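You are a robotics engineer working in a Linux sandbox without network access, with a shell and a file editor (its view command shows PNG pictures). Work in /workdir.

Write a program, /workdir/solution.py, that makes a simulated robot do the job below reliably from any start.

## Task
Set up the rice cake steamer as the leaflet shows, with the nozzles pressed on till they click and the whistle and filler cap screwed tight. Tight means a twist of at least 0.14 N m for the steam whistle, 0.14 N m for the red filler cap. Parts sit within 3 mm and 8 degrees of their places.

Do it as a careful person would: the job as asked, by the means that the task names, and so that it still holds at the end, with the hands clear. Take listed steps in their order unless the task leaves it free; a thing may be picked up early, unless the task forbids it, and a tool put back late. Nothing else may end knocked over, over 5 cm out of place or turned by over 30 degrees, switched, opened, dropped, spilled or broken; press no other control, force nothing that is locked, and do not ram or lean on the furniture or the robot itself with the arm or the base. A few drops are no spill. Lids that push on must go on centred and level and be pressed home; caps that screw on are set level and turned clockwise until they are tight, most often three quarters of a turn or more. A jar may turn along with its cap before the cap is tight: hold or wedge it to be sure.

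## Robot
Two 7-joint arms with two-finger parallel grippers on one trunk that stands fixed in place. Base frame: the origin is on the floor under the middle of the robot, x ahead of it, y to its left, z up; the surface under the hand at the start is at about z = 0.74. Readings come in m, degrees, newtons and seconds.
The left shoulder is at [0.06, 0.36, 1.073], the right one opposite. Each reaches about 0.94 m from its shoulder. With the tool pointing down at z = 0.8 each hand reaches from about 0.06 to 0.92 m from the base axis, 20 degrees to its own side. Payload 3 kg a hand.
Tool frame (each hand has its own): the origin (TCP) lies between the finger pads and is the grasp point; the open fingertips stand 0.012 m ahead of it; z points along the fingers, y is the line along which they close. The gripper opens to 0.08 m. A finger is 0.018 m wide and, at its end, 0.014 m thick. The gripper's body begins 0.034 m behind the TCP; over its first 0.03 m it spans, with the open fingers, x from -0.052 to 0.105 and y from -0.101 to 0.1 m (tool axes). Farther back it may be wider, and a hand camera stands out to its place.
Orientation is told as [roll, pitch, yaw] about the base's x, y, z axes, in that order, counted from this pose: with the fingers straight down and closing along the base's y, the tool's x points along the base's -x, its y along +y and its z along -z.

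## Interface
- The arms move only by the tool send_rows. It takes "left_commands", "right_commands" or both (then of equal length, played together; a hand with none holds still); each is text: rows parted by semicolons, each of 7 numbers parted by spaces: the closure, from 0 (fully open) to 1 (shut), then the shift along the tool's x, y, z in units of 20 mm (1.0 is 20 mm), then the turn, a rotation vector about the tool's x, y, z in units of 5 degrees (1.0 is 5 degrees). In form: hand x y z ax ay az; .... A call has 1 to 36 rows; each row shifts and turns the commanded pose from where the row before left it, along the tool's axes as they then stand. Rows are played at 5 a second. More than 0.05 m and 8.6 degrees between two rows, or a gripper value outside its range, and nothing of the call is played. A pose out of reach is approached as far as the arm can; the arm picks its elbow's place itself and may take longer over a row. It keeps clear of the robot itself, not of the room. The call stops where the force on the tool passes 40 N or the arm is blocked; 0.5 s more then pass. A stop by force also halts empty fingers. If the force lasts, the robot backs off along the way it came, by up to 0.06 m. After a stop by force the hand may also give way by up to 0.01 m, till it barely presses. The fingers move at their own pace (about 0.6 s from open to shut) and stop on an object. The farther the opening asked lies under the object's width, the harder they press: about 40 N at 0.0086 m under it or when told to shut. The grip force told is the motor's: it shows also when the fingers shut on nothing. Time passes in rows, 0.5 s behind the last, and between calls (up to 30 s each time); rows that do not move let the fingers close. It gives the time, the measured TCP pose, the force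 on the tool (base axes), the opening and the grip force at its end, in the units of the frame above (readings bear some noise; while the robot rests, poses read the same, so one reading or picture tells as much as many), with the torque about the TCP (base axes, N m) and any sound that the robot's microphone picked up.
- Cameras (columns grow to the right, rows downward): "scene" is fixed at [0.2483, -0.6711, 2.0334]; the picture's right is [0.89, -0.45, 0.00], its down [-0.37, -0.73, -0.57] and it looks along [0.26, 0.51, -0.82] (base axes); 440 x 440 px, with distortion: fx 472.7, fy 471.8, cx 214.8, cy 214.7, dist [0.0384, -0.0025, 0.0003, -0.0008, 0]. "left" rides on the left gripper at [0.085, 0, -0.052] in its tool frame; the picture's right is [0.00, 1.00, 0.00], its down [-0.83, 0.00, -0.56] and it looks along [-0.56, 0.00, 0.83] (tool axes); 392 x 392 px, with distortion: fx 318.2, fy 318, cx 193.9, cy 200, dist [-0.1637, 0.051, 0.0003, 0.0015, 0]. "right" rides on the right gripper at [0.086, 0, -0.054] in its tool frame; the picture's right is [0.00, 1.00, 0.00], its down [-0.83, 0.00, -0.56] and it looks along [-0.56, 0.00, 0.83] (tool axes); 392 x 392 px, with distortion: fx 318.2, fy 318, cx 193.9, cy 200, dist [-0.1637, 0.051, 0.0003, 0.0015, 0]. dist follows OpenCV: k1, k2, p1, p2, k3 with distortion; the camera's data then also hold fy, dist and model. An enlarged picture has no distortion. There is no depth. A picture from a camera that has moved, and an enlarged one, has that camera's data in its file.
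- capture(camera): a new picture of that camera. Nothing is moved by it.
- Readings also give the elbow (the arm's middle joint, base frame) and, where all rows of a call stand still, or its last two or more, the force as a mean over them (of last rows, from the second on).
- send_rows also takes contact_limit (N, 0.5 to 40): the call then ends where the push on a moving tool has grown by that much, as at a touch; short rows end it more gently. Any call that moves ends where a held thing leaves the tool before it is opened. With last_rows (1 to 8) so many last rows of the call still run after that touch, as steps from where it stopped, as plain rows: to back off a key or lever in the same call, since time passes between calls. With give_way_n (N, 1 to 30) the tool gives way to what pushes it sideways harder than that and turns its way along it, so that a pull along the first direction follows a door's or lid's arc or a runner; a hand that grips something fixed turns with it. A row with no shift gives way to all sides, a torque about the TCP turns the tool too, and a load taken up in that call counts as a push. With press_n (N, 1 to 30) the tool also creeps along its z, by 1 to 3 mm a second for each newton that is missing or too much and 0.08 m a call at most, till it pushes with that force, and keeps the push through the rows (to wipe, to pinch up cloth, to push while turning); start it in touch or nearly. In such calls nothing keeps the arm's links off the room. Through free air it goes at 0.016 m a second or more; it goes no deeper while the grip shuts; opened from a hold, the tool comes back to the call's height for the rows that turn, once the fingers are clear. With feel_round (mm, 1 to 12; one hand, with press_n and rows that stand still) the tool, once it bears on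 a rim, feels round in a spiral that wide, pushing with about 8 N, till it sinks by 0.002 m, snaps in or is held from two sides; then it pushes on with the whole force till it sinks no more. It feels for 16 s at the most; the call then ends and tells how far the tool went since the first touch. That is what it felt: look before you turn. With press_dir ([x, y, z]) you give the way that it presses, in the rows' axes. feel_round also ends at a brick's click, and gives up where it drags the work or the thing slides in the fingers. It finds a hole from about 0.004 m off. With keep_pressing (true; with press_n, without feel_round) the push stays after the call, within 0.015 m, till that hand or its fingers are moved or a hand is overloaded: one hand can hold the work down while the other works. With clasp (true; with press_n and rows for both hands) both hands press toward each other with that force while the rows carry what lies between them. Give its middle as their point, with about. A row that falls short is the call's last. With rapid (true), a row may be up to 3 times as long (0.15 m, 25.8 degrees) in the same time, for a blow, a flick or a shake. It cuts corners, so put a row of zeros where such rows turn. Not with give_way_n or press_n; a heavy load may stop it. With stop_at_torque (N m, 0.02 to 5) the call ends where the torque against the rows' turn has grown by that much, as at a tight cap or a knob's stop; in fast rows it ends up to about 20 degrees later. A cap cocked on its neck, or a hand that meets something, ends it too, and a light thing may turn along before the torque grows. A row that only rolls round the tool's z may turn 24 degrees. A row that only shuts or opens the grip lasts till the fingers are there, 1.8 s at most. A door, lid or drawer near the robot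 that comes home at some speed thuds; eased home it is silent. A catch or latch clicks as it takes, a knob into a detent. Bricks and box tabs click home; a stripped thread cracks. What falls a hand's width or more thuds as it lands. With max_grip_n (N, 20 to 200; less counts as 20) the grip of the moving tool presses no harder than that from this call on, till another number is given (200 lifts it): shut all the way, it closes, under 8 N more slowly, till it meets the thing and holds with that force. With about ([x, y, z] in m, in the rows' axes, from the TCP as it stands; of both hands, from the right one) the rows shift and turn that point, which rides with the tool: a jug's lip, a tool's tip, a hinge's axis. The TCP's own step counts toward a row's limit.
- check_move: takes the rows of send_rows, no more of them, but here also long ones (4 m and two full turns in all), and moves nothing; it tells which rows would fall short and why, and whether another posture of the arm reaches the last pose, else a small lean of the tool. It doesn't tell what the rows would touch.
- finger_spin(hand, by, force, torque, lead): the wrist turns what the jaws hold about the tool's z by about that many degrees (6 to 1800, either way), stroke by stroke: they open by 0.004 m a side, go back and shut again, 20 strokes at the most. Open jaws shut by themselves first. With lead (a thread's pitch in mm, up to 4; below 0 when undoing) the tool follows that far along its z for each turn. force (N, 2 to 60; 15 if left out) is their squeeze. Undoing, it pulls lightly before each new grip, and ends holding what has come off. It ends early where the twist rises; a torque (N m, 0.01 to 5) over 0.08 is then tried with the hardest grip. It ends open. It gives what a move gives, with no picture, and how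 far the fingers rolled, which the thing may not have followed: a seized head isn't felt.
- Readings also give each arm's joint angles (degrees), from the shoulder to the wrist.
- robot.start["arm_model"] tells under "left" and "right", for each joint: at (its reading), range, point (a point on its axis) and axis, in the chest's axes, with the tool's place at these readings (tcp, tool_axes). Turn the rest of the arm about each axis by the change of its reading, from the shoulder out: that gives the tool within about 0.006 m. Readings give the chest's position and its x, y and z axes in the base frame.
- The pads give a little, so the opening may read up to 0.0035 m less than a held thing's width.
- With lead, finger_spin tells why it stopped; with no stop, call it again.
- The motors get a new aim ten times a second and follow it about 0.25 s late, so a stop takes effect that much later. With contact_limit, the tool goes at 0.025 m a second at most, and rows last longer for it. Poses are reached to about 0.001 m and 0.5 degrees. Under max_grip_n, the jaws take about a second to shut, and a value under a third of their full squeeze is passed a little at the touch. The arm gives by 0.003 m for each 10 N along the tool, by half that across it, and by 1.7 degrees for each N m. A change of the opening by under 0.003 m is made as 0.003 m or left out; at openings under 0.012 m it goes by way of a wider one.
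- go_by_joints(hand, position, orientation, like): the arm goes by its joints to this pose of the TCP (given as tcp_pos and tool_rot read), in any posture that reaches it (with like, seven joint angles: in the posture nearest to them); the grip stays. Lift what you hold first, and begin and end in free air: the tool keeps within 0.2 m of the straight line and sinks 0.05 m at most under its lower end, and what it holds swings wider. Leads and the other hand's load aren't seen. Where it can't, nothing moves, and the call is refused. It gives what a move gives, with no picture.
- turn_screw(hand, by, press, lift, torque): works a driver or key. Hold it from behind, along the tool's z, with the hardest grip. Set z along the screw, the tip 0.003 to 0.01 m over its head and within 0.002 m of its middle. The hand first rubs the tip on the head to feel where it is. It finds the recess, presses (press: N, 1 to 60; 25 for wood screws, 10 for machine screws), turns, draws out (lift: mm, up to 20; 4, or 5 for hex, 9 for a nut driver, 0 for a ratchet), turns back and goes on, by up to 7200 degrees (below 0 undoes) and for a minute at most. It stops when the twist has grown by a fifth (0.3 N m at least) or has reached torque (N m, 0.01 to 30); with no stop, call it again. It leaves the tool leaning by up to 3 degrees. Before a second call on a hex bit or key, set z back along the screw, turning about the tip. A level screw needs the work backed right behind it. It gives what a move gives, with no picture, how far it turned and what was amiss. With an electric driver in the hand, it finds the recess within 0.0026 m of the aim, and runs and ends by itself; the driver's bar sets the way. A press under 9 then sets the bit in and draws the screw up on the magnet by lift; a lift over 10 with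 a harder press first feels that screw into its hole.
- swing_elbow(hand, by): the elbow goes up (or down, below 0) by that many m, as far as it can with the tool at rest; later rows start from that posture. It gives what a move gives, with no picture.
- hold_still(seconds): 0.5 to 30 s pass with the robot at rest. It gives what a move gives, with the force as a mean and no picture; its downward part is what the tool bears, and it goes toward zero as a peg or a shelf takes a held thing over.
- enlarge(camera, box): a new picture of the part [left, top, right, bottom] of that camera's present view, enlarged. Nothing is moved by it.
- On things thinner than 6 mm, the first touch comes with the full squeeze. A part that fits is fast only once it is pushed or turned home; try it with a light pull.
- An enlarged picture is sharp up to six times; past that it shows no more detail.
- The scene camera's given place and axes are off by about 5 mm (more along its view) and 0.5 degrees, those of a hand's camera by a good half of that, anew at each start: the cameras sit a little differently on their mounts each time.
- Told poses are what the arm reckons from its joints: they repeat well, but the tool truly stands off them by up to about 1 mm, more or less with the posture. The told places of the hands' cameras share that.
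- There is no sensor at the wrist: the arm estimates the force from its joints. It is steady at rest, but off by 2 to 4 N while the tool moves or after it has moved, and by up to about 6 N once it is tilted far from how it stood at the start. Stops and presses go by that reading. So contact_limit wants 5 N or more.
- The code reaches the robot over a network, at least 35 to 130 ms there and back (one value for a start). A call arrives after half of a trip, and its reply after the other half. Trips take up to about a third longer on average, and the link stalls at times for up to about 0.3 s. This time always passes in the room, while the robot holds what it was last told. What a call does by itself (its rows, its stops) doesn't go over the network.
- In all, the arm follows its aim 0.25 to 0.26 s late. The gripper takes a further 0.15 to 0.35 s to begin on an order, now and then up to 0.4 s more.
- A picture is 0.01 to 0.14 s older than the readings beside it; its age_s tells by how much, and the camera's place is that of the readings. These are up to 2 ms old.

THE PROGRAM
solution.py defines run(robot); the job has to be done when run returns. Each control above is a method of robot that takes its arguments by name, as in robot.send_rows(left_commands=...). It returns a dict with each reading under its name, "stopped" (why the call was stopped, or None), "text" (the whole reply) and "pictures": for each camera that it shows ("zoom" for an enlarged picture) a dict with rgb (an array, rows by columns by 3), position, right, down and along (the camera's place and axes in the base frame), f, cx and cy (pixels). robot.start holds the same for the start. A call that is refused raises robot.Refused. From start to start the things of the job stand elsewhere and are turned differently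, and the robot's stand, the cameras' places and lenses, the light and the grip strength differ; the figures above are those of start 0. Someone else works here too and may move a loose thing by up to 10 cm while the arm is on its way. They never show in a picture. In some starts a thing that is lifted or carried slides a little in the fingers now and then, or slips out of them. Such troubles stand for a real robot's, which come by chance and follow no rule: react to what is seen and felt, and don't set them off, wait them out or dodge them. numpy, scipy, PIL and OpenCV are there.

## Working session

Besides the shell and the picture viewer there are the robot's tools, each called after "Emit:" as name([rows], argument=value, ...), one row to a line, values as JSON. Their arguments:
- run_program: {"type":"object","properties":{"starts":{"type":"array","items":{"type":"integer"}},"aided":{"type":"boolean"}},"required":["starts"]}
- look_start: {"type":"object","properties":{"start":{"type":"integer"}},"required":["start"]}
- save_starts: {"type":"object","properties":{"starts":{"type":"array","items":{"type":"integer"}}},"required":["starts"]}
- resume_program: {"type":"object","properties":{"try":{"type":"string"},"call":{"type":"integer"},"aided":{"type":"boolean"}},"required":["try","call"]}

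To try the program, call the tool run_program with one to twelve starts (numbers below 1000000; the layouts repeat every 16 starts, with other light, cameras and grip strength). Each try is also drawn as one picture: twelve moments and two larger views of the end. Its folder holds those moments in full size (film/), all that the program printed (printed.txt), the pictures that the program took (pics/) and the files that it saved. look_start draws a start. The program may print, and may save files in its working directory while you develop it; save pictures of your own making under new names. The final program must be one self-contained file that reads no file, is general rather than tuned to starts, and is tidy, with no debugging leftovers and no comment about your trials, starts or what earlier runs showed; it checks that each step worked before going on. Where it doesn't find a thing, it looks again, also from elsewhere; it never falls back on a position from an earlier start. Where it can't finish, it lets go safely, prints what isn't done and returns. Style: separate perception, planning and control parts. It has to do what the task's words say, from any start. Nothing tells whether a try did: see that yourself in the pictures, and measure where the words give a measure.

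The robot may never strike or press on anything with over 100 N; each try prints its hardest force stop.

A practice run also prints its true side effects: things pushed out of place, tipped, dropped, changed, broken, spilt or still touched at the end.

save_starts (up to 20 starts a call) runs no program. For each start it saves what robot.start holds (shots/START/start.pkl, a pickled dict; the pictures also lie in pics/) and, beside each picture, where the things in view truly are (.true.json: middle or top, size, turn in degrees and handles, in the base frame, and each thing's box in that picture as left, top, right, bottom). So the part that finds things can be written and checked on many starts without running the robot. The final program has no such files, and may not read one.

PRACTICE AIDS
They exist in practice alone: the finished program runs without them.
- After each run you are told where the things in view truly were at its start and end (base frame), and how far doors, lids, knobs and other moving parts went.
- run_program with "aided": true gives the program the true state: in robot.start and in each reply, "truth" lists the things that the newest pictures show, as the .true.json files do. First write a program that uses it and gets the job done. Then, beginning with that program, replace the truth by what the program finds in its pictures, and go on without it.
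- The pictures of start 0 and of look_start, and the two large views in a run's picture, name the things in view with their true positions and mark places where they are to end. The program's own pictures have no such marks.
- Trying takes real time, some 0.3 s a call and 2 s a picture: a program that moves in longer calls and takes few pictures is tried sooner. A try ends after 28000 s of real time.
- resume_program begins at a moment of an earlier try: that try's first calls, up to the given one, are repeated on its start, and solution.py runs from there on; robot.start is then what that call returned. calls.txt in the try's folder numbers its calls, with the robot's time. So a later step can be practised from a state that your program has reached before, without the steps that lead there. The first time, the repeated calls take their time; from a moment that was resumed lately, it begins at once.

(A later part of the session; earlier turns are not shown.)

```bash
cd /workdir && cat src/00_head.py src/12_kinds.py src/25_locate.py
```

```text
"""Sets up the rice cake steamer as its leaflet shows.

The order is: lid on the boiler, filler cap, whistle, four nozzles, four strainers, four moulds, pusher.

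The file has five parts: models (what the things look like), perception (where they are), planning
(how a hand can take and set them), control (moving the arms) and the job that ties these together.
Poses are 4 x 4 matrices in the base frame, lengths are metres and angles degrees unless noted.
"""
import collections
import contextlib
import functools
import itertools
from dataclasses import dataclass, replace

import cv2
import numpy as np
from scipy.ndimage import find_objects, maximum_filter1d
from scipy.spatial.transform import Rotation

MM = 0.001
X, Y, Z = np.eye(3)


def shift(x=0.0, y=0.0, z=0.0):
    pose = np.eye(4)
    pose[:3, 3] = x, y, z
    return pose


def turn(axis, degrees):
    pose = np.eye(4)
    pose[:3, :3] = cv2.Rodrigues(np.radians(degrees) * np.asarray(axis, float))[0]
    return pose


def inverse(pose):
    return np.linalg.inv(pose)


def transform(pose, points):
    return np.asarray(points) @ pose[:3, :3].T + pose[:3, 3]


def length(vectors):
    return np.linalg.norm(vectors, axis=-1)


def unit(vectors):
    return vectors / np.maximum(length(vectors), 1e-12)[..., None]


def heading(vector):
    return np.degrees(np.arctan2(vector[1], vector[0]))


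def angle_between(a, b):
    return np.degrees(np.arccos(np.clip(np.dot(unit(a), unit(b)), -1, 1)))


def tilt_of(pose):
    return angle_between(pose[:3, 2], Z)


def wrap(degrees):
    return (degrees + 180) % 360 - 180


def nudged(pose, change):
    """The pose shifted by change[:3] and turned about its own origin by the rotation vector change[3:]."""
    result = pose.copy()
    result[:3, :3] = Rotation.from_rotvec(change[3:]).as_matrix() @ pose[:3, :3]
    result[:3, 3] += change[:3]
    return result


def difference(pose, start):
    """The change that nudges start onto pose."""
    spin = Rotation.from_matrix(pose[:3, :3] @ start[:3, :3].T).as_rotvec()
    return np.r_[pose[:3, 3] - start[:3, 3], spin]


def disc(radius):
    return cv2.getStructuringElement(cv2.MORPH_ELLIPSE, (2 * int(radius) + 1,) * 2)
@dataclass(eq=False)
class Kind:
    """A sort of thing. Its frame has z up along its axis and the origin under its foot. Given in mm."""
    name: str
    shape: Shape
    tint: tuple
    face: tuple = ()            # big things: (x, half length, half width, z) of what shows from above
    rests: tuple = (0,)         # the tilts in which it can lie on a level surface
    bore: tuple = ()            # (radius, height) of an edge in its foot, if both ends have the same outline
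    sway: float = 10            # the tilt from which it comes back to standing; 0 if it needs a holder
    leans: tuple = ()           # the tilts in which it can stand aslant in a holder or on a thread
    grips: tuple = ()           # (height, width) of the places where the pads can hold it
    grip_axis: tuple = (0, 0)
    seats: tuple = ()           # (x, y, z) of its places, on the lid or (the lid's own) on the boiler
    sinks: float = 0            # how far it goes down from meeting its place to being home
    enters: float = 6           # under which height over its home it must first bear, if it has gone in
    fixing: str = 'set'         # 'set', 'press' or 'screw'
    travel: float = 0           # how far it goes down in being pressed or screwed on
    pitch: float = 0            # of its thread


@dataclass(eq=False)
class Thing:
    kind: Kind
    pose: np.ndarray

    @property
    def body(self):
        return self.kind.shape, self.pose

    @property
    def middle(self):
        return transform(self.pose, self.kind.shape.middle)

    @property
    def bottom(self):
        return transform(self.pose, self.kind.shape.corners)[:, 2].min()

    @property
    def flipped(self):
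        return self.pose @ shift(*2 * self.kind.shape.middle) @ turn(X, 180)

    def distance_to(self, pose):
        """How far any point of it would go sideways to come into that pose."""
        return length(transform(pose - self.pose, self.kind.shape.corners)[:, :2]).max()


def resting(shape, tilt):
    """The pose in which the body, tilted about y, lies on the plane z = 0 with its middle over the origin."""
    pose = turn(Y, tilt)
    return shift(*-transform(pose, shape.middle)[:2], -transform(pose, shape.corners)[:, 2].min()) @ pose


def lid_shape():
    stubs = [(x, STUB_Y) for x in STUB_XS]
    posts = [(stub, [(5.8, 0), (5.8, 6.8), (4.3, 8.7)]) for stub in stubs]
    posts += [(KNOB, [(9, 0), (11.7, 12), (11.7, 22), (9.5, 25)]),
              (NECK, [(11.55, 0), (11.55, 10), (10.3, 11.5)]),
              (TUBE, [(9.65, 0), (9.65, 30.1)]),
              (STUD, [(3.5, 0), (3.5, 8.5), (2.5, 10)])]
    rings = [(stub, z, r) for stub in stubs for z, r in ((0, 5.6), (8.7, 3.8))]
    rings += [(NECK, 0, 11.55), (NECK, 11.5, 9.8), (TUBE, 0, 9.65), (TUBE, 30.1, 9.65), (TUBE, 30.1, 7.45),
              (KNOB, 23.5, 11)]
    return Shape(cones=[cone for at, profile in posts for cone in lathe([(r, PLATE + z) for r, z in profile], *at)],
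                 boxes=[(-134, 134, -69, 69, SKIRT, PLATE), (-128, 128, -63, 63, 0, SKIRT)],
                 rings=[(*at, PLATE + z, r) for at, z, r in rings],
                 lines=rectangle(134, 69, PLATE, 2))


def leaflet_shape():
    """A folded card: its face rises from the front edge at x = 0, and a prop stands behind it."""
    slope = np.tan(np.radians(60))
    steps = [(x, x + 12, -210, 210, max(x * slope - 10, 0), 5 + x * slope) for x in range(0, 165, 6)]
    sides = [(0, y, 5, 165, y, 5 + 165 * slope) for y in (-210, 210)]
    return Shape(boxes=[*steps, (165, 215, -210, 210, 0, 290), (10, 215, -210, 210, 0, 4)],
                 lines=[(0, -210, 5, 0, 210, 5), *sides])


def turned_part(profile, rings, dots=None):
    return Shape(lathe(profile), rings=[(0, 0, z, r) for r, z in rings], dots=dots)


# Tints: the lowest and highest log(green / red), log(green / blue) and brightness.
GREEN = ((0.25, 0.0, 0), (2.0, 2.0, 1))
STEEL = ((-0.22, -0.3, 0), (0.2, 0.3, 1))
SILVER = ((-0.2, -0.25, 0.27), (0.2, 0.3, 1))
BRASS = ((-0.8, 0.68, 0.12), (0.15, 4.0, 1))
BAMBOO = ((-0.35, 0.35, 0.08), (0.15, 1.4, 1))
WOOD = ((-0.8, 0.2, 0.08), (-0.19, 0.95, 1))
RED = ((-4.0, -0.3, 0.15), (-0.8, 0.5, 1))
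TINTS = (GREEN, STEEL, SILVER, BRASS, BAMBOO, WOOD, RED)
TABLE_HUE = (0.47, 0.36)        # the first two of these for the table in plain light

TABLE_Z = 0.74
SKIRT, PLATE, FOOT = 8, 10.3, 11.1      # heights on the lid: its rim's underside, its top, the feet of its parts
STUB_XS, STUB_Y = (-90, -30, 30, 90), -32
KNOB, NECK, STUD, TUBE = (0, 18), (-90, 33), (55, 33), (108, 36)
RACK_HOLES = (-100, -50, 0, 50, 100)

BOILER = Kind('boiler', tint=STEEL, face=(0, 132, 67, 85), shape=Shape(
    boxes=[(-132, 132, -67, 67, 0, 85), (-148, 148, -30, 30, 55, 75)],
    lines=rectangle(132, 67, 85, 6) + rectangle(129, 64, 85, 6)))
RACK = Kind('rack', tint=WOOD, face=(0, 125, 28, 24), shape=Shape(
    boxes=[(-125, 125, -28, 28, 0, 24)], lines=rectangle(125, 28, 24, 2),
    rings=[(x, 0, 24, 5.9) for x in RACK_HOLES]))
LEAFLET = Kind('leaflet', leaflet_shape(), STEEL, face=(30, 30, 212, 5))
LID = Kind('lid', lid_shape(), STEEL, face=(0, 134, 69, PLATE),
           grips=((25, 23.4),), grip_axis=KNOB, seats=((0, 0, 85 - SKIRT),), sinks=SKIRT, enters=3.5)
CAP = Kind('filler cap',
           turned_part([(16.5, 0), (17.1, 1), (17.1, 13), (16.2, 14.2)], [(16.2, 14.2), (16.5, 0), (12.3, 0)]),
           RED, rests=(0, 90, 180), bore=(12.3, 0), sway=30, grips=((11, 34.2), (5, 34.2)),
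           seats=((*NECK, FOOT),), sinks=10.5, enters=8, fixing='screw', travel=4, pitch=2)
WHISTLE = Kind('whistle',
               turned_part([(12.4, 0), (12.4, 12.1), (7.35, 12.1), (7.35, 56.1), (4, 60)],
                           [(12.3, 0), (12.3, 12.1), (4, 60), (7.35, 56.1), (4.3, 0)]),
               BRASS, rests=(0, 96.5), leans=(16, 28), grips=((44, 14.7),),
               seats=((*STUD, FOOT),), sinks=9, enters=7.5, fixing='screw', travel=3.5, pitch=1.2)
NOZZLE = Kind('nozzle',
              turned_part([(21, 0), (21, 3.5), (13.5, 3.5), (13.5, 15.5), (12.4, 18.5)],
                          [(21, 0), (21, 3.5), (12.4, 18.5), (7.4, 18.5), (7.4, 0)]),
              BRASS, rests=(0, 120, 180), sway=45, grips=((13.8, 27), (17.5, 27), (2, 42)),
              seats=tuple((x, STUB_Y, FOOT) for x in STUB_XS), sinks=8, enters=8, fixing='press', travel=5.5)
STRAINER = Kind('strainer',
                turned_part([(4.6, 0), (5.7, 1.5), (5.7, 7), (12.8, 7), (12.8, 14), (11.8, 17)],
                            [(11.8, 17), (12.8, 7), (4.6, 0)], dots=(17, 9.2, 12)),
                SILVER, rests=(0, 41, 90, 180), grips=((15, 25.6), (10, 25.6)),
                seats=tuple((x, STUB_Y, FOOT + 11.5) for x in STUB_XS), sinks=7)
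MOULD = Kind('mould', turned_part([(19, 0), (19, 72)], [(19, 72), (15.45, 72), (19, 0), (15.6, 0)]),
             BAMBOO, rests=(0, 90), bore=(14.3, 2), grips=((61, 38), (11, 38)),
             seats=tuple((x, STUB_Y, FOOT + 3.5) for x in STUB_XS), sinks=25)
PUSHER = Kind('pusher',
              turned_part([(4, 0), (5.45, 2), (5.45, 86), (7.5, 86), (8.9, 89), (8.9, 116), (7.5, 118)],
                          [(8.6, 116.7), (8.35, 87.8), (5.45, 2)]),
              WOOD, rests=(0, 88), sway=0, leans=(5,), grips=((104, 17.8),), seats=((*TUBE, FOOT),), sinks=29)
# A loose lid lies on the table or on the boiler's rim, or is propped up at an end or a side.
LID_ON_RIM = shift(z=82 * MM)
LID_RESTS = [np.eye(4), LID_ON_RIM] + [
    shift(z=half * MM * np.sin(np.radians(tilt))) @ turn(axis, sign * tilt)
    for axis, half, tilt in ((Y, 128, 6), (X, 63, 12), (Y, 128, 22), (Y, 128, 32), (X, 63, 45)) for sign in (-1, 1)]
# How a mounted lid is raised and tilted if a side or an end of it comes up onto the boiler's rim.
LID_RIDES = [shift(z=SKIRT / 2 * MM) @ turn(axis, tilt) for axis, tilt in ((X, -3.6), (X, 3.6), (Y, -1.8), (Y, 1.8))]
BIG_THINGS = (LEAFLET, LID, BOILER, RACK)
PARTS = (CAP, WHISTLE, NOZZLE, STRAINER, MOULD, PUSHER)
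STEPS = [(kind, seat) for kind in (LID, *PARTS) for seat in kind.seats]     # in the leaflet's order

FULL_OPENING = 0.08
PAD_MIDDLE = 3.5 * MM
FINGERS_DOWN = turn(Y, 180)
NOMINAL_MOUNT = shift(0.0862, 0, -0.0543) @ turn(Y, -34.23) @ turn(Z, 90)
PICTURE_SIZE = 392
PAD_BOXES = ((0, 262, 120, 382), (272, 262, 392, 382))     # where the open pads show in the hand's picture


def finger_boxes(opening):
    half = opening / 2 / MM
    return [(-x, x, *sorted((side * (half + y0), side * (half + y1))), z0, z1) for side in (-1, 1)
            for x, y0, y1, z0, z1 in ((9, 0, 14.5, -6, 12.3), (10, 7, 21, -14, -5), (11, 10, 27, -40, -13))]


def pad_edges(opening):
    """The edges of the finger pads in the tool's frame."""
    half = opening / 2 / MM
    edges = [(8.75, 9.4, -5, 8.75, 9.4, 9), (-8.75, 1, -5.18, -8.75, 6.5, -5.18), (8.75, 1, 9.89, 8.75, 7.5, 9.89),
             (8, 8, -5.6, -8, 8, -5.6), (8.75, 1, -5.1, 8.75, 6.5, -5.1)]
    return Shape(boxes=[(-0.1, 0.1) * 3], lines=[(x0, side * (half + y0), z0, x1, side * (half + y1), z1)
                                                 for side in (-1, 1) for x0, y0, z0, x1, y1, z1 in edges])


GRIPPER_BODY = Shape(boxes=[(-22, 22, -102, 102, -100, -33), (-31, 31, -45, 45, -100, -70),
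                            (-53, -20, -18, 18, -84, -44), (-38, 38, -86, 0, -155, -108), (-6, 6, 0, 104, -128, -100),
                            (72, 112, -16, 16, -76, -56), (78, 106, -16, 16, -82, -50), (82, 100, -16, 16, -86, -46),
                            (20, 60, -16, 16, -108, -72), (55, 90, -16, 16, -96, -60)],
                     cones=lathe([(47, -268), (47, -100)]))
WRIST_BALL = 0.07 * np.array([      # the lower half of a ball as thick as the arm
    (x, y, -np.sqrt(1 - x * x - y * y))
    for x, y in itertools.product(np.linspace(-0.99, 0.99, 11), repeat=2) if x * x + y * y < 1])
def stitched(tiles):
    """One picture out of enlarged tiles of the same view."""
    focal = tiles[0]['f']
    scales = [focal / tile['f'] for tile in tiles]
    centres = [np.array([tile['cx'], tile['cy']]) * scale for tile, scale in zip(tiles, scales)]
    centre = np.max(centres, 0)
    ends = [centre - c + np.multiply(t['rgb'].shape[1::-1], s) for t, s, c in zip(tiles, scales, centres)]
    width, height = np.max(ends, 0).astype(int)
    rgb = np.zeros((height, width, 3), np.uint8)
    for i, (tile, scale, own) in enumerate(zip(tiles, scales, centres)):
        placing = np.c_[scale * np.eye(2), centre - own + (scale - 1) / 2]
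        cv2.warpAffine(np.ascontiguousarray(tile['rgb'], np.uint8), placing, (width, height), rgb,
                       borderMode=cv2.BORDER_TRANSPARENT if i else cv2.BORDER_REPLICATE)
    return {'rgb': rgb, 'f': focal, 'cx': centre[0], 'cy': centre[1]}


def camera_mount(pictures, opening):
    """The hand camera's true pose in the tool's frame, from where it sees the finger pads."""
    pads, views = pad_edges(opening), [View(picture, NOMINAL_MOUNT) for picture in pictures]
    toward = unit(-NOMINAL_MOUNT[:3, 3])
    axes = np.c_[Y, np.cross(toward, Y), toward]
    rough = max((fit_edges(pads, shift(*toward * depth * MM), views, freedom((4, 4, 2), (0.3,) * 3, axes), 11 * MM)
                 for depth in range(-11, 12, 2)), key=lambda fit: fit.support * fit.count)
    fit = fit_edges(pads, rough.pose, views, freedom((4, 4, 4), (1, 1, 1), axes), slack=0.7 * MM)
    return inverse(fit.pose) @ NOMINAL_MOUNT if fit.support > 0.6 else None


def leanings(pose, lean=5):
    """The poses of a part that leans to any side, in a holder or on something."""
    return [pose @ shift(z=12 * MM) @ turn(Z, side) @ turn(Y, lean) @ shift(z=-12 * MM) for side in range(0, 360, 45)]


def gap(thing, others):
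    """About how far the thing is from the nearest of the (shape, pose) bodies."""
    points = transform(thing.pose, thing.kind.shape.surface(6 * MM))
    return min((shape.distance(transform(inverse(pose), points)).min() for shape, pose in others), default=np.inf)


def locate(thing, views, others, search=8 * MM):
    """Where a resting thing is. It is taken to have moved, or even to lean, only if that fits clearly better."""
    def fitted(guesses, search, tilt=0.3):
        ways = freedom((5, 5, max(tilt - 2, 1)), (tilt, tilt, 4))
        return likeliest(fit_edges(thing.kind.shape, guess, views, ways, search, others) for guess in guesses)

    best, middle, lying = fitted([thing.pose], 0), shift(*thing.middle), 10 < tilt_of(thing.pose) < 170
    if best.support < 0.93:
        swings = (0, -7, 7, -14, 14) if lying else (0,)
        moved = fitted([middle @ turn(Z, swing) @ inverse(middle) @ thing.pose for swing in swings], search)
        best = moved if moved.support > best.support + 0.04 else best
    if best.support < 0.8 and thing.kind.leans and not lying:
        leaning = fitted([thing.pose, *leanings(thing.pose)], search, 3)
        best = leaning if leaning.support > best.support + 0.12 else best
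    if best.support < 0.62 and thing.kind in PARTS and gap(Thing(thing.kind, best.pose), others) < 5 * MM:
        propped = fitted(leanings(best.pose, 12) + leanings(best.pose, 26), search, 5)
        best = propped if propped.support > max(best.support + 0.15, 0.65) else best
    return best


def is_seated(thing, view, others):
    """Whether a part that should be on its seat shows there, neither too high nor askew."""
    kind, ways = thing.kind, freedom((2, 2, 1), (1.5, 1.5, 0))
    guesses = [thing.pose] + leanings(thing.pose) * (kind is WHISTLE)
    fit = likeliest(fit_edges(kind.shape, guess, [view], ways, search, others)
                    for guess in guesses for search in (0, 3 * MM))
    aside = np.cross((fit.pose - thing.pose)[:3, 3], unit(thing.middle - view.eye))
    shows = fit.support > 0.6 and (not kind.shape.dots or dottedness(kind.shape, fit.pose, view)[0] > 0.4)
    leans = kind is PUSHER and length(transform(fit.pose - thing.pose, 2 * kind.shape.middle)[:2]) > 4 * MM
    return shows and length(aside) < 4 * MM and tilt_of(fit.pose) < 8 and not leans


def locate_lid(level, view, others):
    """Where the lid is on the boiler: down in it, about as in this pose, or riding on its rim."""
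    rough = likeliest(fit_edges(LID.shape, level @ ride, [view], freedom((5, 5, 1), (0.3, 0.3, 4)), search, others)
                      for ride in (np.eye(4), *LID_RIDES) for search in (0, 8 * MM))
    return fit_edges(LID.shape, rough.pose, [view], freedom((3, 3, 3), (3, 3, 1)), 0, others, 3 * MM)


def locate_held(thing, view, tool, others):
    """Where a held thing is. It is taken to have slid, or even swung, between the pads only if that fits better."""
    def fitted(guess, shifts=(3, 3, 1), turns=(0.5, 0.5, 0.5), search=8 * MM, slack=1.5 * MM):
        ways = freedom(shifts, turns, tool[:3, [0, 2, 1]])
        return fit_edges(thing.kind.shape, guess, [view], ways, search, others, slack)

    def worth(fit):
        return fit.support * min(fit.count / max(steady.count, 1), 1)

    steady = fitted(thing.pose, (0.5, 0.2, 0.5), search=0, slack=MM)
    slid = max((fitted(shift(z=-sunk * MM) @ thing.pose) for sunk in (0, 7, 14)), key=worth)
    angles = range(-18, 19, 2) if thing.kind is LID else (0, -4, 4, -10, 10, -18, 18)
    swings = [turn(Y, angle) for angle in angles] + [turn(X, -7), turn(X, 7)]
    swung = max((fitted(tool @ swing @ inverse(tool) @ thing.pose, turns=(1, 3, 5)) for swing in swings), key=worth)
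    return (steady, slid, swung)[np.argmax([worth(steady), worth(slid) - 0.06, worth(swung) - 0.09])]


def is_reversed(thing, view):
    """Whether the view shows that a part with two like ends lies the other way round than was thought."""
    for pose in (thing.pose, thing.flipped) if thing.kind.bore else ():
        eye = transform(inverse(pose), view.eye)
        radius, height = np.multiply(thing.kind.bore, MM)
        if 0.55 < -unit(eye)[2] <= (0.93 if height else 1):     # a sunken edge shows only from aside
            far_side = pose @ turn(Z, heading(-eye) - 70)
            arcs = np.array([circle(0, 0, height, radius + out * MM, 154)[:60] for out in np.arange(0.9, -4.1, -0.15)])
            colours = sample(view.lab, view.project(transform(far_side, arcs))).reshape(len(arcs), 10, 6, 3).mean(2)
            steps = length(colours[4:] - colours[:-4]).mean(1)
            return (steps[:9].max() > 1.6 * np.median(steps[12:]) + 1.2) != (pose is thing.pose)
    return False
```

```bash
cd /workdir && cat src/42_plan.py
```

```text
@dataclass
class Grasp:
    tool: np.ndarray
    hold: np.ndarray    # the thing's pose in the tool's frame
    width: float        # of the thing between the shut pads
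    opening: float      # of the fingers on their way down
    cost: float
    side: str = ''


@dataclass
class Transfer:
    thing: Thing = None
    grasp: Grasp = None
    goals: tuple = ()   # the thing's poses that would do, the easiest first
    cost: float = np.inf
    ending: str = 'set down'    # or 'mount'; 'pluck' for a rough pinch; 'slide' for a thing that is not lifted


PLAY = 9 * MM       # how much wider than a thing the fingers open
SPINS = range(0, 360, 15)
# Ever more thorough searches for a grasp. Each tries turns round the thing, leans of the hand, shifts (mm) of
# the pads off the thing's axis, and slopes of the line along which the fingers close.
SEARCHES = ((SPINS, (0, -8, 8, -16, 16, -26, 26, -38, 38, 46, 54), (0,), (0,)),
            (np.arange(0, 360, 7.5), range(-40, 56, 5), (0, -3.5, 3.5), (0,)),
            (np.arange(0, 360, 7.5), range(-30, 51, 8), (0, -3.5, 3.5), (-8, 8)))


def tool_at(point, closing, lean, offset, width, floor):
    """The tool with its pads round the point, or as near as the floor lets the fingertips."""
    up = unit(Z - closing * closing[2])
    tool = shift(*point)
    tool[:3, :3] = np.c_[np.cross(closing, up), closing, up]
    tool = tool @ FINGERS_DOWN @ shift(offset * MM) @ turn(Y, lean) @ shift(z=-PAD_MIDDLE)
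    lowest = tool[2, 3] - np.abs(tool[2, :3]) @ (9 * MM, (width + PLAY) / 2 + 14 * MM, 12.3 * MM)
    return shift(z=max(floor + 2.5 * MM - lowest, 0)) @ tool


def grip_lines(thing, spins):
    """The level lines along which the fingers can close on the thing: across its axis, or from end to end.

    Each is (the thing's pose, spun to match; point; direction; width; cost).
    """
    kind, pose = thing.kind, thing.pose
    level = np.cross(Z, pose[:3, 2])
    if length(level) > (0.25 if kind is LID else 0.1):
        spins = heading(level @ pose[:3, :3]) + np.array([-90, 90])
    for spin in spins:
        spun = pose @ shift(*np.multiply(kind.grip_axis, MM)) @ turn(Z, spin)
        for rank, (height, width) in enumerate(np.multiply(kind.grips, MM)):
            cost = 2 * abs(np.sin(np.radians(spin))) if kind is LID else rank
            yield pose if kind is LID else spun, transform(spun, height * Z), spun[:3, 1], width, cost
        along = np.cross(spun[:3, 1], Z)
        ends = (transform(pose, kind.shape.corners) - thing.middle) @ along
        if abs(tilt_of(pose) - 90) < 12 and np.ptp(ends) + PLAY < FULL_OPENING + 2 * MM:
            middle = thing.middle + along * (ends.min() + ends.max()) / 2
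            for angle in (0, -45, 45) if kind.bore else (0,):       # a hollow part is held by its wall
                wall = transform(turn(along, angle), (kind.bore[0] + 1 if kind.bore else 0) * MM * Z)
                yield spun, middle + wall, along, round(np.ptp(ends), 4), 3 + abs(angle) / 45


def grasps(thing, spins=SPINS, leans=(0,), offsets=(0,), slopes=(0,)):
    """The ways to take the thing, with the hand leaning about the line along which its fingers close.

    On a lying rod they may close aslant, as they swing it square.
    """
    shape = thing.kind.shape
    surface = transform(thing.pose, shape.surface(3 * MM))
    floor = thing.bottom
    for line, lean, offset in itertools.product(grip_lines(thing, spins), leans, offsets):
        pose, point, closing, width, cost = line
        tool, opening = tool_at(point, closing, lean, offset, width, floor), min(width + PLAY, FULL_OPENING)
        hold = inverse(tool) @ pose
        if point[2] < floor + 4.5 * MM or not hand_clears(thing.kind, tuple(np.round(hold, 4).flat), width):
            continue
        rod = tilt_of(pose) > 75 and shape.radius > 1.6 * width
        for slant, slope in itertools.product((0, -20, 20, -35, 35, -50, 50) if rod else (0,), slopes):
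            if slant or slope:
                skewed = unit(transform(turn(Z, slant), closing) + np.radians(slope) * Z)
                tool = tool_at(point, skewed, lean, offset, width, floor)
                near = transform(inverse(tool), surface)
                reach = np.abs(near[np.abs(near @ np.cross(tool[2, :3], Y)) < 16 * MM, 1]).max()
                opening = np.ceil((2 * reach + PLAY) / 0.002) * 0.002
            if opening <= FULL_OPENING and pad_span(transform(inverse(tool), surface)) > 0.9 * width:
                yield Grasp(tool, hold, width, opening, cost + abs(slant) / 9 + abs(offset) / 3 + abs(slope) / 2)


def pinches(thing):
    """Rough ways to take a part by any two of its sides, with the pads off its middle if need be."""
    shape = thing.kind.shape
    surface, floor = transform(thing.pose, shape.surface(3 * MM)), thing.bottom
    pose = shift(*thing.pose[:3, 3]) @ turn(Z, heading(thing.pose[:3, 2])) @ turn(Y, tilt_of(thing.pose))
    for closing in circle(0, 0, 0, 1, 48):
        across = (surface - thing.middle) @ closing
        point, width = thing.middle + closing * (across.min() + across.max()) / 2, np.ptp(across)
        opening = np.ceil((width + PLAY) / 0.002) * 0.002
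        for lean, offset, rise in itertools.product(range(-40, 56, 6), (0, -4, 4, -8, 8), (0, 5)):
            tool = shift(z=rise * MM) @ tool_at(point, closing, lean, offset, width, floor)
            near = transform(inverse(tool), surface)
            share = pad_span(near) / width
            if opening <= FULL_OPENING and share > 0.75 and near[:, 2].min() > -30 * MM:
                yield Grasp(tool, inverse(tool) @ pose, width, opening, 20 * (1 - share) + (abs(offset) + rise) / 3)


def pad_span(points):
    """The width of what lies well inside the pads' edges, of a thing with these points in the tool's frame."""
    inside = points[(np.abs(points[:, 0]) < 7 * MM) & (np.abs(points[:, 2] - 2.5 * MM) < 5.7 * MM), 1]
    return np.ptp(inside) if len(inside) else 0.0


@functools.lru_cache(maxsize=256)
def hand_clears(kind, hold, width):
    """Whether the hand touches the thing that it holds with nothing but its pads."""
    points = transform(inverse(np.reshape(hold, (4, 4))), hand_points(width + 2 * MM))
    near = length(points - kind.shape.middle) < kind.shape.radius + 5 * MM
    return np.all(kind.shape.distance(points[near]) > 0.5 * MM)


def come_to_rest(kind, pose):
    """The pose that a thing takes when it is let go on the table in this one."""
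    if tilt_of(pose) <= kind.sway + 1:
        return shift(*pose[:2, 3], TABLE_Z) @ turn(Z, heading(pose[:3, 0]))
    settling = min((rest - tilt_of(pose) for rest in kind.rests), key=abs)
    pose = nudged(pose, np.r_[0, 0, 0, np.radians(settling) * unit(np.cross(Z, pose[:3, 2]))])
    return shift(z=TABLE_Z - Thing(kind, pose).bottom) @ pose


def cheapest(choices, default=Transfer()):
    return min(choices, key=lambda choice: choice.cost, default=default)


class Planner:
    """Chooses what is carried next, by which hand and in which grasp."""
    EASY = 4.5      # the cost up to which a grasp needs no second thought
    DETOUR = 3      # the cost of setting something down on the way
    LONG_WAY = 30   # the cost of a way to the seat that needs more than one such detour
    SLIDE = 0.03    # how far the steamer is slid at a time
    LEEWAY = 0.036  # how far from its place it may be left
    DROP = 6 * MM   # how far over the table a low thing may be let go, if the fingertips touch first

    def __init__(self, chains, scene):
        self.chains, self.scene = chains, scene
        self.shunned = []       # tool poses that have led to trouble

    def costs(self, sides, relief, poses, openings):
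        """The poses' costs for each of the arms, raised where a like pose has led to trouble."""
        alike = [sum(np.allclose(pose, other, atol=(0.35, 0.35, 0.35, 0.015)) for other in self.shunned)
                 for pose in poses]
        return pose_costs([self.chains[side] for side in sides], relief, poses, openings) + 1.5 * np.array(alike)

    def relief(self, *left_out):
        return Relief(self.scene.table, [thing for thing in self.scene.things if thing not in left_out])

    def possible(self, options, relief):
        """Those of the grasps that an arm has room for, once for each such arm, and the easiest first."""
        options = list(options)
        costs = self.costs(self.chains, relief, [g.tool for g in options], [g.opening for g in options])
        return sorted((replace(grasp, side=side, cost=grasp.cost + cost) for side, row in zip(self.chains, costs)
                       for grasp, cost in zip(options, row) if cost < np.inf), key=lambda pick: pick.cost)

    def picks(self, thing, relief):
        """The possible grasps of a thing, sought ever more thoroughly till there are some to choose from."""
        picks = []
        for search in SEARCHES:
            picks += self.possible(grasps(thing, *search), relief)
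            if sum(pick.cost < self.EASY or search is not SEARCHES[0] for pick in picks) > 3:
                break
        return sorted(picks, key=lambda pick: pick.cost)

    def put(self, thing, grasp, goals, relief):
        """The transfer of a thing that is held in this grasp."""
        tools = [goal @ inverse(grasp.hold) for goal in goals]
        costs = self.costs([grasp.side], relief, tools, grasp.width + PLAY)[0]
        return Transfer(thing, grasp, [goals[i] for i in np.argsort(costs)], grasp.cost + costs.min(initial=np.inf))

    def transfer(self, thing, picks, goals, relief):
        """The easiest way to bring a thing to one of the goals."""
        best, tried = Transfer(), set()
        for grasp in itertools.takewhile(lambda grasp: grasp.cost + 1 < best.cost, picks):
            hold = (grasp.side, *np.round(grasp.hold, 3).flat)
            if hold not in tried:
                tried.add(hold)
                best = cheapest([best, self.put(thing, grasp, goals, relief)])
        return best

    def grasp_in_place(self, kind, pose, relief):
        """The easiest grasp from straight above of a part on its seat, or None."""
        return cheapest(self.possible((grasp for grasp in grasps(Thing(kind, pose)) if not grasp.cost), relief), None)

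    def first_in_reach(self, side, poses, opening, *left_out):
        costs = pose_costs([self.chains[side]], self.relief(*left_out), poses, opening)[0]
        return next((pose for pose, cost in zip(poses, costs) if cost < np.inf), poses[-1])

    def vantage(self, grasp):
        """A pose from which the hand's camera overlooks the place of the grasp: a high, upright one if that can be."""
        yaw = self.chains[grasp.side].lean_and_yaw(grasp.tool)[1]
        upright = shift(*grasp.tool[:3, 3]) @ turn(Z, yaw) @ FINGERS_DOWN
        poses = [shift(z=height) @ pose for height in (0.16, 0.11, 0.06) for pose in (upright, grasp.tool)]
        return self.first_in_reach(grasp.side, poses, FULL_OPENING)

    def hover(self, thing, grasp, tool):
        """A pose over that of the tool, from which the camera sees both the held part and its seat."""
        height = (thing.kind.sinks + (85 if thing.kind is LID else 35)) * MM
        poses = [shift(*-back * tool[:2, 2], height) @ tool for back in (0.05, 0)]
        return self.first_in_reach(grasp.side, poses, grasp.width, thing)

    def over_steamer(self):
        """The arm and the pose from which a hand's camera looks down on all the seats."""
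        lid = self.scene.the(LID).pose
        poses = [lid @ turn(Z, spin) @ shift(0.04, 0, 0.27) @ turn(Y, 20) @ FINGERS_DOWN for spin in SPINS]
        costs = self.costs(self.chains, self.relief(), poses, FULL_OPENING)
        arm, best = np.unravel_index(costs.argmin(), costs.shape)
        return list(self.chains)[arm], poses[best]

    def seat_goals(self, kind, seat):
        """The poses of a part on its seat. The lid goes on so that its two threads can be reached."""
        place = self.scene.place(kind, seat)
        if kind is not LID:
            return [place @ turn(Z, spin) for spin in SPINS]
        goals, relief = [place, place @ turn(Z, 180)], self.relief(self.scene.the(LID))
        return [goal for goal in goals
                if all(self.grasp_in_place(part, goal @ shift(*np.multiply(part.seats[0], MM)), relief)
                       for part in (CAP, WHISTLE))] or goals

    def table_goals(self, kind, tilt, relief):
        """Poses of a tilted thing at free places. A thing that stays lying is laid so that it can be stood up."""
        rest = shift(z=TABLE_Z + self.DROP * (kind is CAP or abs(tilt) > kind.sway)) @ resting(kind.shape, tilt)
        spots, surface = relief.free_spots(self.chains.values(), kind.shape.radius), kind.shape.surface(6 * MM)
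        goals = [shift(*spot) @ turn(Z, bearing) @ rest for spot in spots for bearing in SPINS[::2]]
        goals = [goal for goal in goals if relief.room(transform(goal, surface) + MM * Z) > 7]
        righting = [grasp for grasp in grasps(Thing(kind, rest), leans=(-26,)) if grasp.hold[2, 2] < 0.2]
        if abs(tilt) <= kind.sway or not goals or not righting:
            return goals
        grasp = min(righting, key=lambda grasp: grasp.cost + grasp.hold[2, 2])
        tools = [goal @ inverse(rest) @ grasp.tool for goal in goals]
        costs = self.costs(self.chains, relief, tools, grasp.opening).min(0)
        return [goal for goal, cost in zip(goals, costs) if cost <= costs.min() + 1]

    def staging(self, thing, picks, relief):
        """A transfer to a free place on the table, where the thing then stands as nearly upright as can be."""
        kind = thing.kind
        standing = [np.linspace(-kind.sway, kind.sway, 5 if kind.sway > 20 else 3)] if kind.sway else []
        lying = [(-tilt, tilt) for rest in kind.rests[1:] for tilt in (rest, rest + 8)]
        for tilts in standing + lying if picks else ():
            options = [self.transfer(thing, picks, self.table_goals(kind, tilt, relief), relief) for tilt in tilts]
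            best = cheapest(replace(option, cost=option.cost + 2 * bool(tilt)) for option, tilt in zip(options, tilts))
            if best.thing:
                return best
        return Transfer()

    def freeing(self, thing, picks, relief):
        """A transfer to a free place: as for staging or else, as a last resort, in a rough pinch."""
        staging = self.staging(thing, picks, relief)
        if staging.thing or thing.kind is LID:
            return staging
        goals = self.table_goals(thing.kind, tilt_of(thing.pose), relief)
        pluck = self.transfer(thing, self.possible(pinches(thing), relief), goals, relief)
        return replace(pluck, cost=pluck.cost + 2 * self.LONG_WAY, ending='pluck')

    def laying_down(self, thing, grasp, goals):
        """A transfer of a held thing to the table: to one of the goals, else as for staging, else at any tilt."""
        relief = self.relief(thing)
        best = self.transfer(thing, [grasp], goals, relief)
        best = best if best.thing else self.staging(thing, [grasp], relief)
        return best if best.thing else cheapest(
            self.transfer(thing, [grasp], self.table_goals(thing.kind, tilt, relief), relief) for tilt in SPINS)

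    def relief_round(self, thing, seat, *ignored):
        """The relief for bringing a thing to the seat. The fingers may touch the nozzle that it goes onto."""
        bearer = self.scene.bearer(thing.kind, seat)
        return self.relief(thing, *ignored, bearer if bearer.kind is NOZZLE else None)

    def mounting(self, thing, grasp, seat):
        """The transfer of a held part to its seat."""
        return self.put(thing, grasp, self.seat_goals(thing.kind, seat), self.relief_round(thing, seat))

    def toward_seat(self, thing, seat, ignored=()):
        """The first transfer on the thing's easiest way to the seat, with the cost of the whole way.

        A lying part with two like ends is stood up first, so that it can be seen which end is up, and a lid that
        hides the boiler is taken off. A part that can only be taken awkwardly is better set down and taken again,
        as it may lie askew in the fingers.
        """
        kind, relief = thing.kind, self.relief_round(thing, seat, *ignored)
        picks, goals = self.picks(thing, relief), self.seat_goals(kind, seat)
        doubtful = thing.bottom > TABLE_Z + 0.05 if kind is LID else kind.bore and tilt_of(thing.pose) > 45
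        direct = Transfer() if doubtful else replace(self.transfer(thing, picks, goals, relief), ending='mount')
        if direct.thing and direct.grasp.cost > 2 * self.EASY:
            direct.cost += direct.grasp.cost - self.EASY
        staging = Transfer() if direct.cost < 2 * self.EASY else self.freeing(thing, picks, relief)
        if staging.thing:
            staged = Thing(kind, come_to_rest(kind, staging.goals[0]))
            onward = self.transfer(staged, self.picks(staged, relief), goals, relief).cost
            righted = tilt_of(staged.pose) < tilt_of(thing.pose) - 20
            freed = length(staged.middle - thing.middle) > 0.05
            staging.cost += self.DETOUR + min(onward, self.LONG_WAY + (0 if righted else 10 if freed else np.inf))
        return cheapest([direct, staging])

    def clearing(self, thing, seat):
        """A transfer that takes one of the parts which hem the thing in to a free place. The pusher goes last."""
        near = [other for other in self.scene.loose(*PARTS) if 0 < length(other.middle - thing.middle) < 0.5]
        for movable in [other for other in near if other.kind is not PUSHER], near:
            while movable and (wish := self.toward_seat(thing, seat, movable)).thing:
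                limb = self.limb_points(wish.grasp)
                in_way = [other for other in movable if Relief(self.scene.table, [other]).room(limb) < 7]
                transfer = cheapest(map(self.aside, in_way))
                if transfer.thing or not in_way:
                    return replace(transfer, cost=transfer.cost + self.DETOUR + wish.cost)
                movable = [other for other in movable if other not in in_way]
        return Transfer()

    def limb_points(self, grasp):
        balls = self.chains[grasp.side].postures(grasp.tool[None])[1][0]
        return np.vstack([transform(grasp.tool, hand_points(grasp.opening)), arm_points(balls)])

    def aside(self, thing):
        thing = self.scene.topmost(thing)
        relief = self.relief(thing)
        return self.freeing(thing, self.picks(thing, relief), relief)

    def sliding(self, way):
        """A transfer that slides the lid, and with it the steamer, by its knob."""
        lid, relief = self.scene.the(LID), self.relief(*self.scene.steamer())
        picks = self.picks(lid, self.relief(lid))
        return replace(self.transfer(lid, picks, [shift(*way) @ lid.pose], relief), ending='slide')

    def free_ways(self):
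        """The straight ways that are free for the steamer, the shortest first. Each is (first slide, whole way)."""
        relief, slides = self.relief(*self.scene.steamer()), circle(0, 0, 0, self.SLIDE, 24)
        walls = transform(self.scene.the(BOILER).pose, BOILER.shape.surface(6 * MM)) + 3 * MM * Z
        for count in range(1, 5):
            slides = [slide for slide in slides if relief.room(walls + count * slide) > 1]
            yield from ((slide, count * slide) for slide in slides)

    def making_room(self, thing):
        """A slide of the steamer toward where it no longer hems the part in: not far, if moulds will bar its knob."""
        scene, relief = self.scene, self.relief(thing, *self.scene.steamer())
        if not scene.mounted or thing.bottom > scene.the(LID).bottom:
            return Transfer()
        picks, steamer = self.possible(pinches(thing), relief), Relief(scene.table, scene.steamer())
        picks = self.picks(thing, relief)[:10] + picks[::1 + len(picks) // 40]
        limbs = [self.limb_points(pick) for pick in picks]
        reach = self.LEEWAY if thing.kind in (MOULD, PUSHER) else 4.5 * self.SLIDE
        for slide, way in self.free_ways():
            if length(scene.slid + way) < reach and any(steamer.room(limb - way) > 4 for limb in limbs):
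                return self.sliding(slide)
        return Transfer()

    def sliding_back(self):
        """A slide of the steamer toward its place, if it is too far from that and can be brought nearer."""
        slid = self.scene.slid
        ways = self.free_ways() if length(slid) > self.LEEWAY else ()
        slide, way = min(ways, key=lambda each: length(slid + each[1]), default=(None, 0))
        return self.sliding(slide) if length(slid + way) < length(slid) - self.SLIDE / 2 else Transfer()

    def settling(self):
        """A slide of a lid which rides on the boiler's rim toward its low side, where it drops in."""
        return self.sliding(self.SLIDE / 2 * unit(self.scene.the(LID).pose[:2, 2]))

    def next_transfer(self, things, seat):
        """What to carry next so that one of the things gets to the seat. What lies loose on the lid goes first."""
        strays = [thing for thing in self.scene.loose(*PARTS) if thing.bottom > TABLE_Z + 0.06]
        best = cheapest(self.toward_seat(stray, seat) if stray.kind is things[0].kind else self.aside(stray)
                        for stray in strays)
        if best.thing:
            return best
        bare = [thing for thing in things if self.scene.topmost(thing) is thing]
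        best = cheapest(self.toward_seat(thing, seat) for thing in bare) if bare else self.aside(things[0])
        if best.cost > self.LONG_WAY or best.grasp.cost > self.EASY + self.DETOUR:
            best = cheapest([best, *(self.clearing(thing, seat) for thing in bare)])
        return best if best.thing else self.making_room(things[0])


def post(x, y, lean, yaw=0):
    return shift(x, y, TABLE_Z + 0.43) @ turn(Z, yaw) @ turn(Y, lean) @ FINGERS_DOWN


# Tool poses from which the hands' cameras see the whole table between them, and where an idle hand waits.
LOOKOUTS = {'left': [post(0.48, 0.24, 30), post(0.67, 0.22, 15), post(0.68, 0.54, 15), post(0.48, 0.55, 30)],
            'right': [post(0.48, -0.08, 30), post(0.65, -0.10, 15), post(0.68, -0.40, 15), post(0.48, -0.40, 30)]}
OTHER_LOOKOUTS = {
    'left': [post(0.36, 0.30, 32), post(0.76, 0.34, 0), post(0.72, 0.62, 0, 25), post(0.45, 0.66, 30, 30)],
    'right': [post(0.36, -0.05, 32), post(0.66, 0.02, 0), post(0.76, -0.28, 0), post(0.38, -0.35, 32, -20)]}
PARKED = {'left': post(0.36, 0.50, 10), 'right': post(0.36, -0.40, 10)}
```

```bash
cd /workdir && cat src/60_job.py src/50_arm.py
```

```text
# ======================================================================================================
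# The job
# ======================================================================================================

class Job:
    """Goes through the leaflet's steps. After a trouble it frees the hands, takes stock and tries again."""
    TROUBLES_A_STEP, TROUBLES_IN_ALL = 6, 24
    TRANSFERS_A_TRY = 8

    def __init__(self, robot):
        self.worker = Worker(robot)
        self.scene, self.planner = self.worker.scene, self.worker.planner
        self.troubles = {step: [] for step in STEPS}
        self.failures = (Trouble, robot.Refused)
        self.wary = False       # whether things may have been moved unseen since the last survey

    def next_step(self):
        """The first open step that has not been given up and whose part has something to go onto."""
        return next((step for step in STEPS if not self.scene.done(step) and self.scene.ready(*step)
                     and len(self.troubles[step]) < self.TROUBLES_A_STEP), None)

    def choose(self, kind, seat):
        """The next transfer, planned on a close look at the thing that it takes."""
        if not self.scene.loose(kind):
            raise Trouble(f'no {kind.name} is to be seen')
        inspected = []
        while True:
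            choices = [thing for thing in inspected if thing.kind is kind], self.scene.loose(kind)
            transfers = (self.planner.next_transfer(things, seat) for things in choices if things)
            transfer = next((transfer for transfer in transfers if transfer.thing), None)
            if not transfer:
                raise Trouble(f'no hand can get at the {kind.name}')
            if transfer.thing in inspected:
                return transfer
            self.worker.inspect(transfer, self.wary)
            inspected.append(transfer.thing)

    def carry_out(self, transfer, seat):
        worker = self.worker
        if transfer.ending == 'slide':
            worker.slide(transfer)
        elif transfer.ending == 'pluck':
            worker.pluck(transfer)
        elif transfer.ending == 'set down':
            worker.pick_up(transfer)
            worker.set_down()
        else:
            if transfer.thing.kind is LID:
                worker.sight_boiler(transfer)
            worker.pick_up(transfer)
            worker.mount(seat)

    def bring(self, kind, seat):
        for _ in range(self.TRANSFERS_A_TRY):
            transfer = self.choose(kind, seat)
            self.wary = True
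            with contextlib.suppress(Replan):
                self.carry_out(transfer, seat)
            if (kind, seat) in self.scene.mounted:
                return
        raise Trouble(f'the {kind.name} cannot be taken so that it goes in')

    def do(self, kind, seat):
        if any(big in self.scene.missing() for big in BIG_THINGS):
            raise Trouble('the steamer and what stands by it are not all to be seen')
        if (kind, seat) not in self.scene.mounted:
            self.bring(kind, seat)
        if self.scene.done((kind, seat)):
            return
        if kind is LID:
            self.worker.settle_lid()
        else:
            self.worker.fasten(self.scene.mounted[kind, seat], seat)

    def free_hands(self):
        worker = self.worker
        for get_rid in worker.put_away, worker.set_down, worker.set_down:
            try:
                if worker.held and worker.arm.width > 3 * MM:
                    get_rid()
            except self.failures:
                self.planner.shunned.append(worker.venture)
        try:
            worker.let_go()
        except self.failures:
            worker.arm.straighten()

    def take_stock(self, thorough=False):
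        self.wary = False
        for _ in range(3):
            try:
                return self.worker.survey(thorough)
            except self.failures:
                self.free_hands()

    def run(self):
        self.take_stock()
        while (step := self.next_step()) and sum(map(len, self.troubles.values())) < self.TROUBLES_IN_ALL:
            try:
                self.do(*step)
                while (transfer := self.planner.sliding_back()).thing:
                    self.worker.slide(transfer)
                if not self.next_step() and not self.worker.review():
                    raise Trouble('not all parts are as they were left')
            except self.failures as trouble:
                print(f'Trouble with the {step[0].name}: {trouble}.')
                self.troubles[step].append(trouble)
                self.planner.shunned.append(self.worker.venture)
                self.free_hands()
                self.take_stock(thorough=len(self.troubles[step]) % 2 == 0)

    def report(self):
        undone = [step for step in STEPS if not self.scene.done(step)]
        for kind, seat in undone:
            number = f' {kind.seats.index(seat) + 1}' if len(kind.seats) > 1 else ''
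            print(f'Not done: {kind.name}{number} ({(self.troubles[kind, seat] or ["it was not got to"])[-1]}).')
        if length(self.scene.slid) > self.planner.LEEWAY:
            print('Not done: sliding the steamer back to its place.')
        elif not undone:
            print('The steamer is set up.')


def run(robot):
    job = Job(robot)
    job.run()
    job.report()
# ======================================================================================================
# Control
# ======================================================================================================

class Trouble(Exception):
    """A step has not worked out as it was planned."""


class Replan(Trouble):
    """What was seen or felt at close range calls for another grasp."""


class Arm:
    """One arm with its gripper and its camera."""
    GIVE = 0.4 * MM     # how far the tool stays behind its aim for each newton that it pushes with

    def __init__(self, robot, side):
        self.robot, self.side = robot, side
        self.chain = Chain(robot.start, side)
        self.mount = NOMINAL_MOUNT
        self.heard = set()              # the sounds since this was last cleared
        self.read(robot.start)
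        self.aim = self.pose            # the commanded pose, from which the next row starts
        self.opening = FULL_OPENING     # the commanded opening

    def read(self, reply):
        self.pose = shift(*reply[f'{self.side}_tcp_pos'])
        self.pose[:3, :3] = Rotation.from_euler('xyz', reply[f'{self.side}_tool_rot'], degrees=True).as_matrix()
        self.pose = self.pose @ FINGERS_DOWN
        self.width = reply[f'{self.side}_gripper_width']
        self.force = np.array(reply[f'{self.side}_wrist_force'])
        self.moment = np.array(reply[f'{self.side}_moment'])
        self.roll = reply[f'{self.side}_joint angles'][6]
        self.stopped, self.text = reply['stopped'], reply['text']
        self.heard.update(line for line in self.text.splitlines() if line.startswith('heard'))
        if self.stopped:
            self.aim = self.pose

    def follow(self, poses, **options):
        """Plays one row for each pose. Tells whether they all ran without a stop."""
        for first in range(0, len(poses), 36):
            rows = []
            for pose in poses[first:first + 36]:
                step = difference(inverse(self.aim) @ pose, np.eye(4))
                rows.append([1 - self.opening / FULL_OPENING, *step[:3] / 0.02, *np.degrees(step[3:]) / 5])
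                self.aim = pose
            text = '; '.join(' '.join(f'{value:.5f}' for value in row) for row in rows)
            self.read(self.robot.send_rows(**{f'{self.side}_commands': text}, **options))
            if self.stopped or 'leant on something' in self.text:
                return False
            if 'out of reach' not in self.text:
                error = difference(self.pose, self.aim)
                self.aim = nudged(self.aim, error * np.clip(1 - 0.5 * MM / (length(error[:3]) + 1e-9), 0.25, 1))
        return True

    def travel(self, poses):
        """Goes through free air."""
        if poses and not self.follow([*poses, poses[-1]]):
            raise Trouble(f'the {self.side} arm did not get through ({self.stopped or "it touched something"})')
        if not np.allclose(difference(self.pose, self.aim), 0, atol=[8 * MM] * 3 + [0.08] * 3):
            raise Trouble(f'the {self.side} arm does not reach where it was sent')

    def go(self, pose, step=0.03):
        self.travel(self.chain.between(self.aim, pose, step))

    def feel(self, pose, limit=8, step=5 * MM):
        """Goes slowly and stops at a touch. Tells whether the tool got to the pose."""
        return self.follow([*self.chain.between(self.aim, pose, step, 3), pose], contact_limit=limit)

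    def press(self, force, seconds=1.0, **options):
        """Pushes straight down, and eases off again."""
        down = [float(value) for value in -self.aim[2, :3]]
        self.follow([self.aim] * round(5 * seconds), press_n=force, press_dir=down, **options)
        self.aim = shift(z=-self.GIVE * max(self.force[2], 0)) @ self.pose
        self.follow([self.pose] * 2)

    def straighten(self):
        """Brings the elbow back up, from where long moves let it wander, and lets the arm come to rest."""
        like = self.chain.postures(self.aim[None])[0][0]
        if np.isfinite(like).all():
            orientation = Rotation.from_matrix((self.aim @ FINGERS_DOWN)[:3, :3]).as_euler('xyz', degrees=True)
            with contextlib.suppress(self.robot.Refused):
                self.read(self.robot.go_by_joints(hand=self.side, position=self.aim[:3, 3].tolist(),
                                                  orientation=orientation.tolist(), like=like.tolist()))
                self.follow([self.aim])

    def set_jaws(self, opening, **options):
        self.opening = min(opening, FULL_OPENING)
        aim = self.aim
        self.follow([aim, aim], **options)
        self.aim = aim

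    def shut(self, force=200):
        self.set_jaws(0, max_grip_n=force)

    def twist(self, steps, enough=np.inf):
        """Rolls the tool clockwise in small steps. Gives the torque (N m) against each of them."""
        torques = []
        while len(torques) < steps and not (len(torques) > 3 and np.mean(torques[-4:]) > enough):
            self.follow([self.aim @ turn(Z, 2.5)] * 2)
            torques.append(self.moment[2])
        return torques

    def spin(self, degrees, **options):
        """Turns what is between the fingers, stroke by stroke, and leaves the wrist with room to roll either way.

        Gives how far the fingers rolled, and whether the twist stopped them.
        """
        reply = self.robot.finger_spin(hand=self.side, by=degrees, **options)
        self.read(reply)
        self.aim = self.pose
        self.set_jaws(self.width + PLAY * (reply[f'{self.side}_gripper_force'] > 2))
        off_middle = self.roll - (self.chain.low[6] + self.chain.high[6]) / 2
        back = self.chain.sense * (off_middle - np.clip(off_middle, -90, 90))
        self.travel([self.aim @ turn(Z, angle) for angle in np.linspace(0, back, 2 + int(abs(back) / 8))])
        return abs(reply['fingers rolled']), 'twist' in (reply['stopped'] or '')

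    def picture(self, box):
        box = [float(value) for value in np.clip(box, 0, PICTURE_SIZE)]
        return self.robot.enlarge(camera=self.side, box=box)['pictures']['zoom']

    def view(self, picture):
        return View(picture, self.pose @ self.mount, [(Shape(boxes=finger_boxes(self.width)), self.pose)])

    def look_around(self):
        """The camera's whole view, at twice its plain sharpness."""
        halves = ((0, PICTURE_SIZE / 2 + 4), (PICTURE_SIZE / 2 - 4, PICTURE_SIZE))
        return self.view(stitched([self.picture((left, top, right, bottom))
                                   for left, right in halves for top, bottom in halves]))

    def look_at(self, *bodies, margin=12 * MM):
        """An enlarged view of the (shape, pose) bodies."""
        lens = self.robot.start['pictures'][self.side]
        back = inverse(self.pose @ self.mount)
        local = np.vstack([transform(back @ pose, shape.corners) for shape, pose in bodies])
        depths = np.maximum(local[:, 2:], 0.03)
        slopes = np.clip(np.vstack([local[:, :2] - margin, local[:, :2] + margin]) / np.tile(depths, (2, 1)), -0.7, 0.7)
        pixels = (lens['cx'], lens['cy']) + lens['f'] * slopes * (1 + lens['dist'][0] * slopes ** 2)
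        half = np.clip(np.ptp(pixels, axis=0).max() / 2, PICTURE_SIZE / 12, PICTURE_SIZE / 2)
        middle = np.clip((pixels.min(0) + pixels.max(0)) / 2, half, PICTURE_SIZE - half)
        return self.view(self.picture([*middle - half, *middle + half]))

    def calibrate(self):
        """Measures how the camera sits on the hand. Tells whether that worked."""
        self.set_jaws(FULL_OPENING)
        mount = camera_mount([self.picture(box) for box in PAD_BOXES], self.width)
        if mount is not None:
            self.mount = mount
        return mount is not None
```

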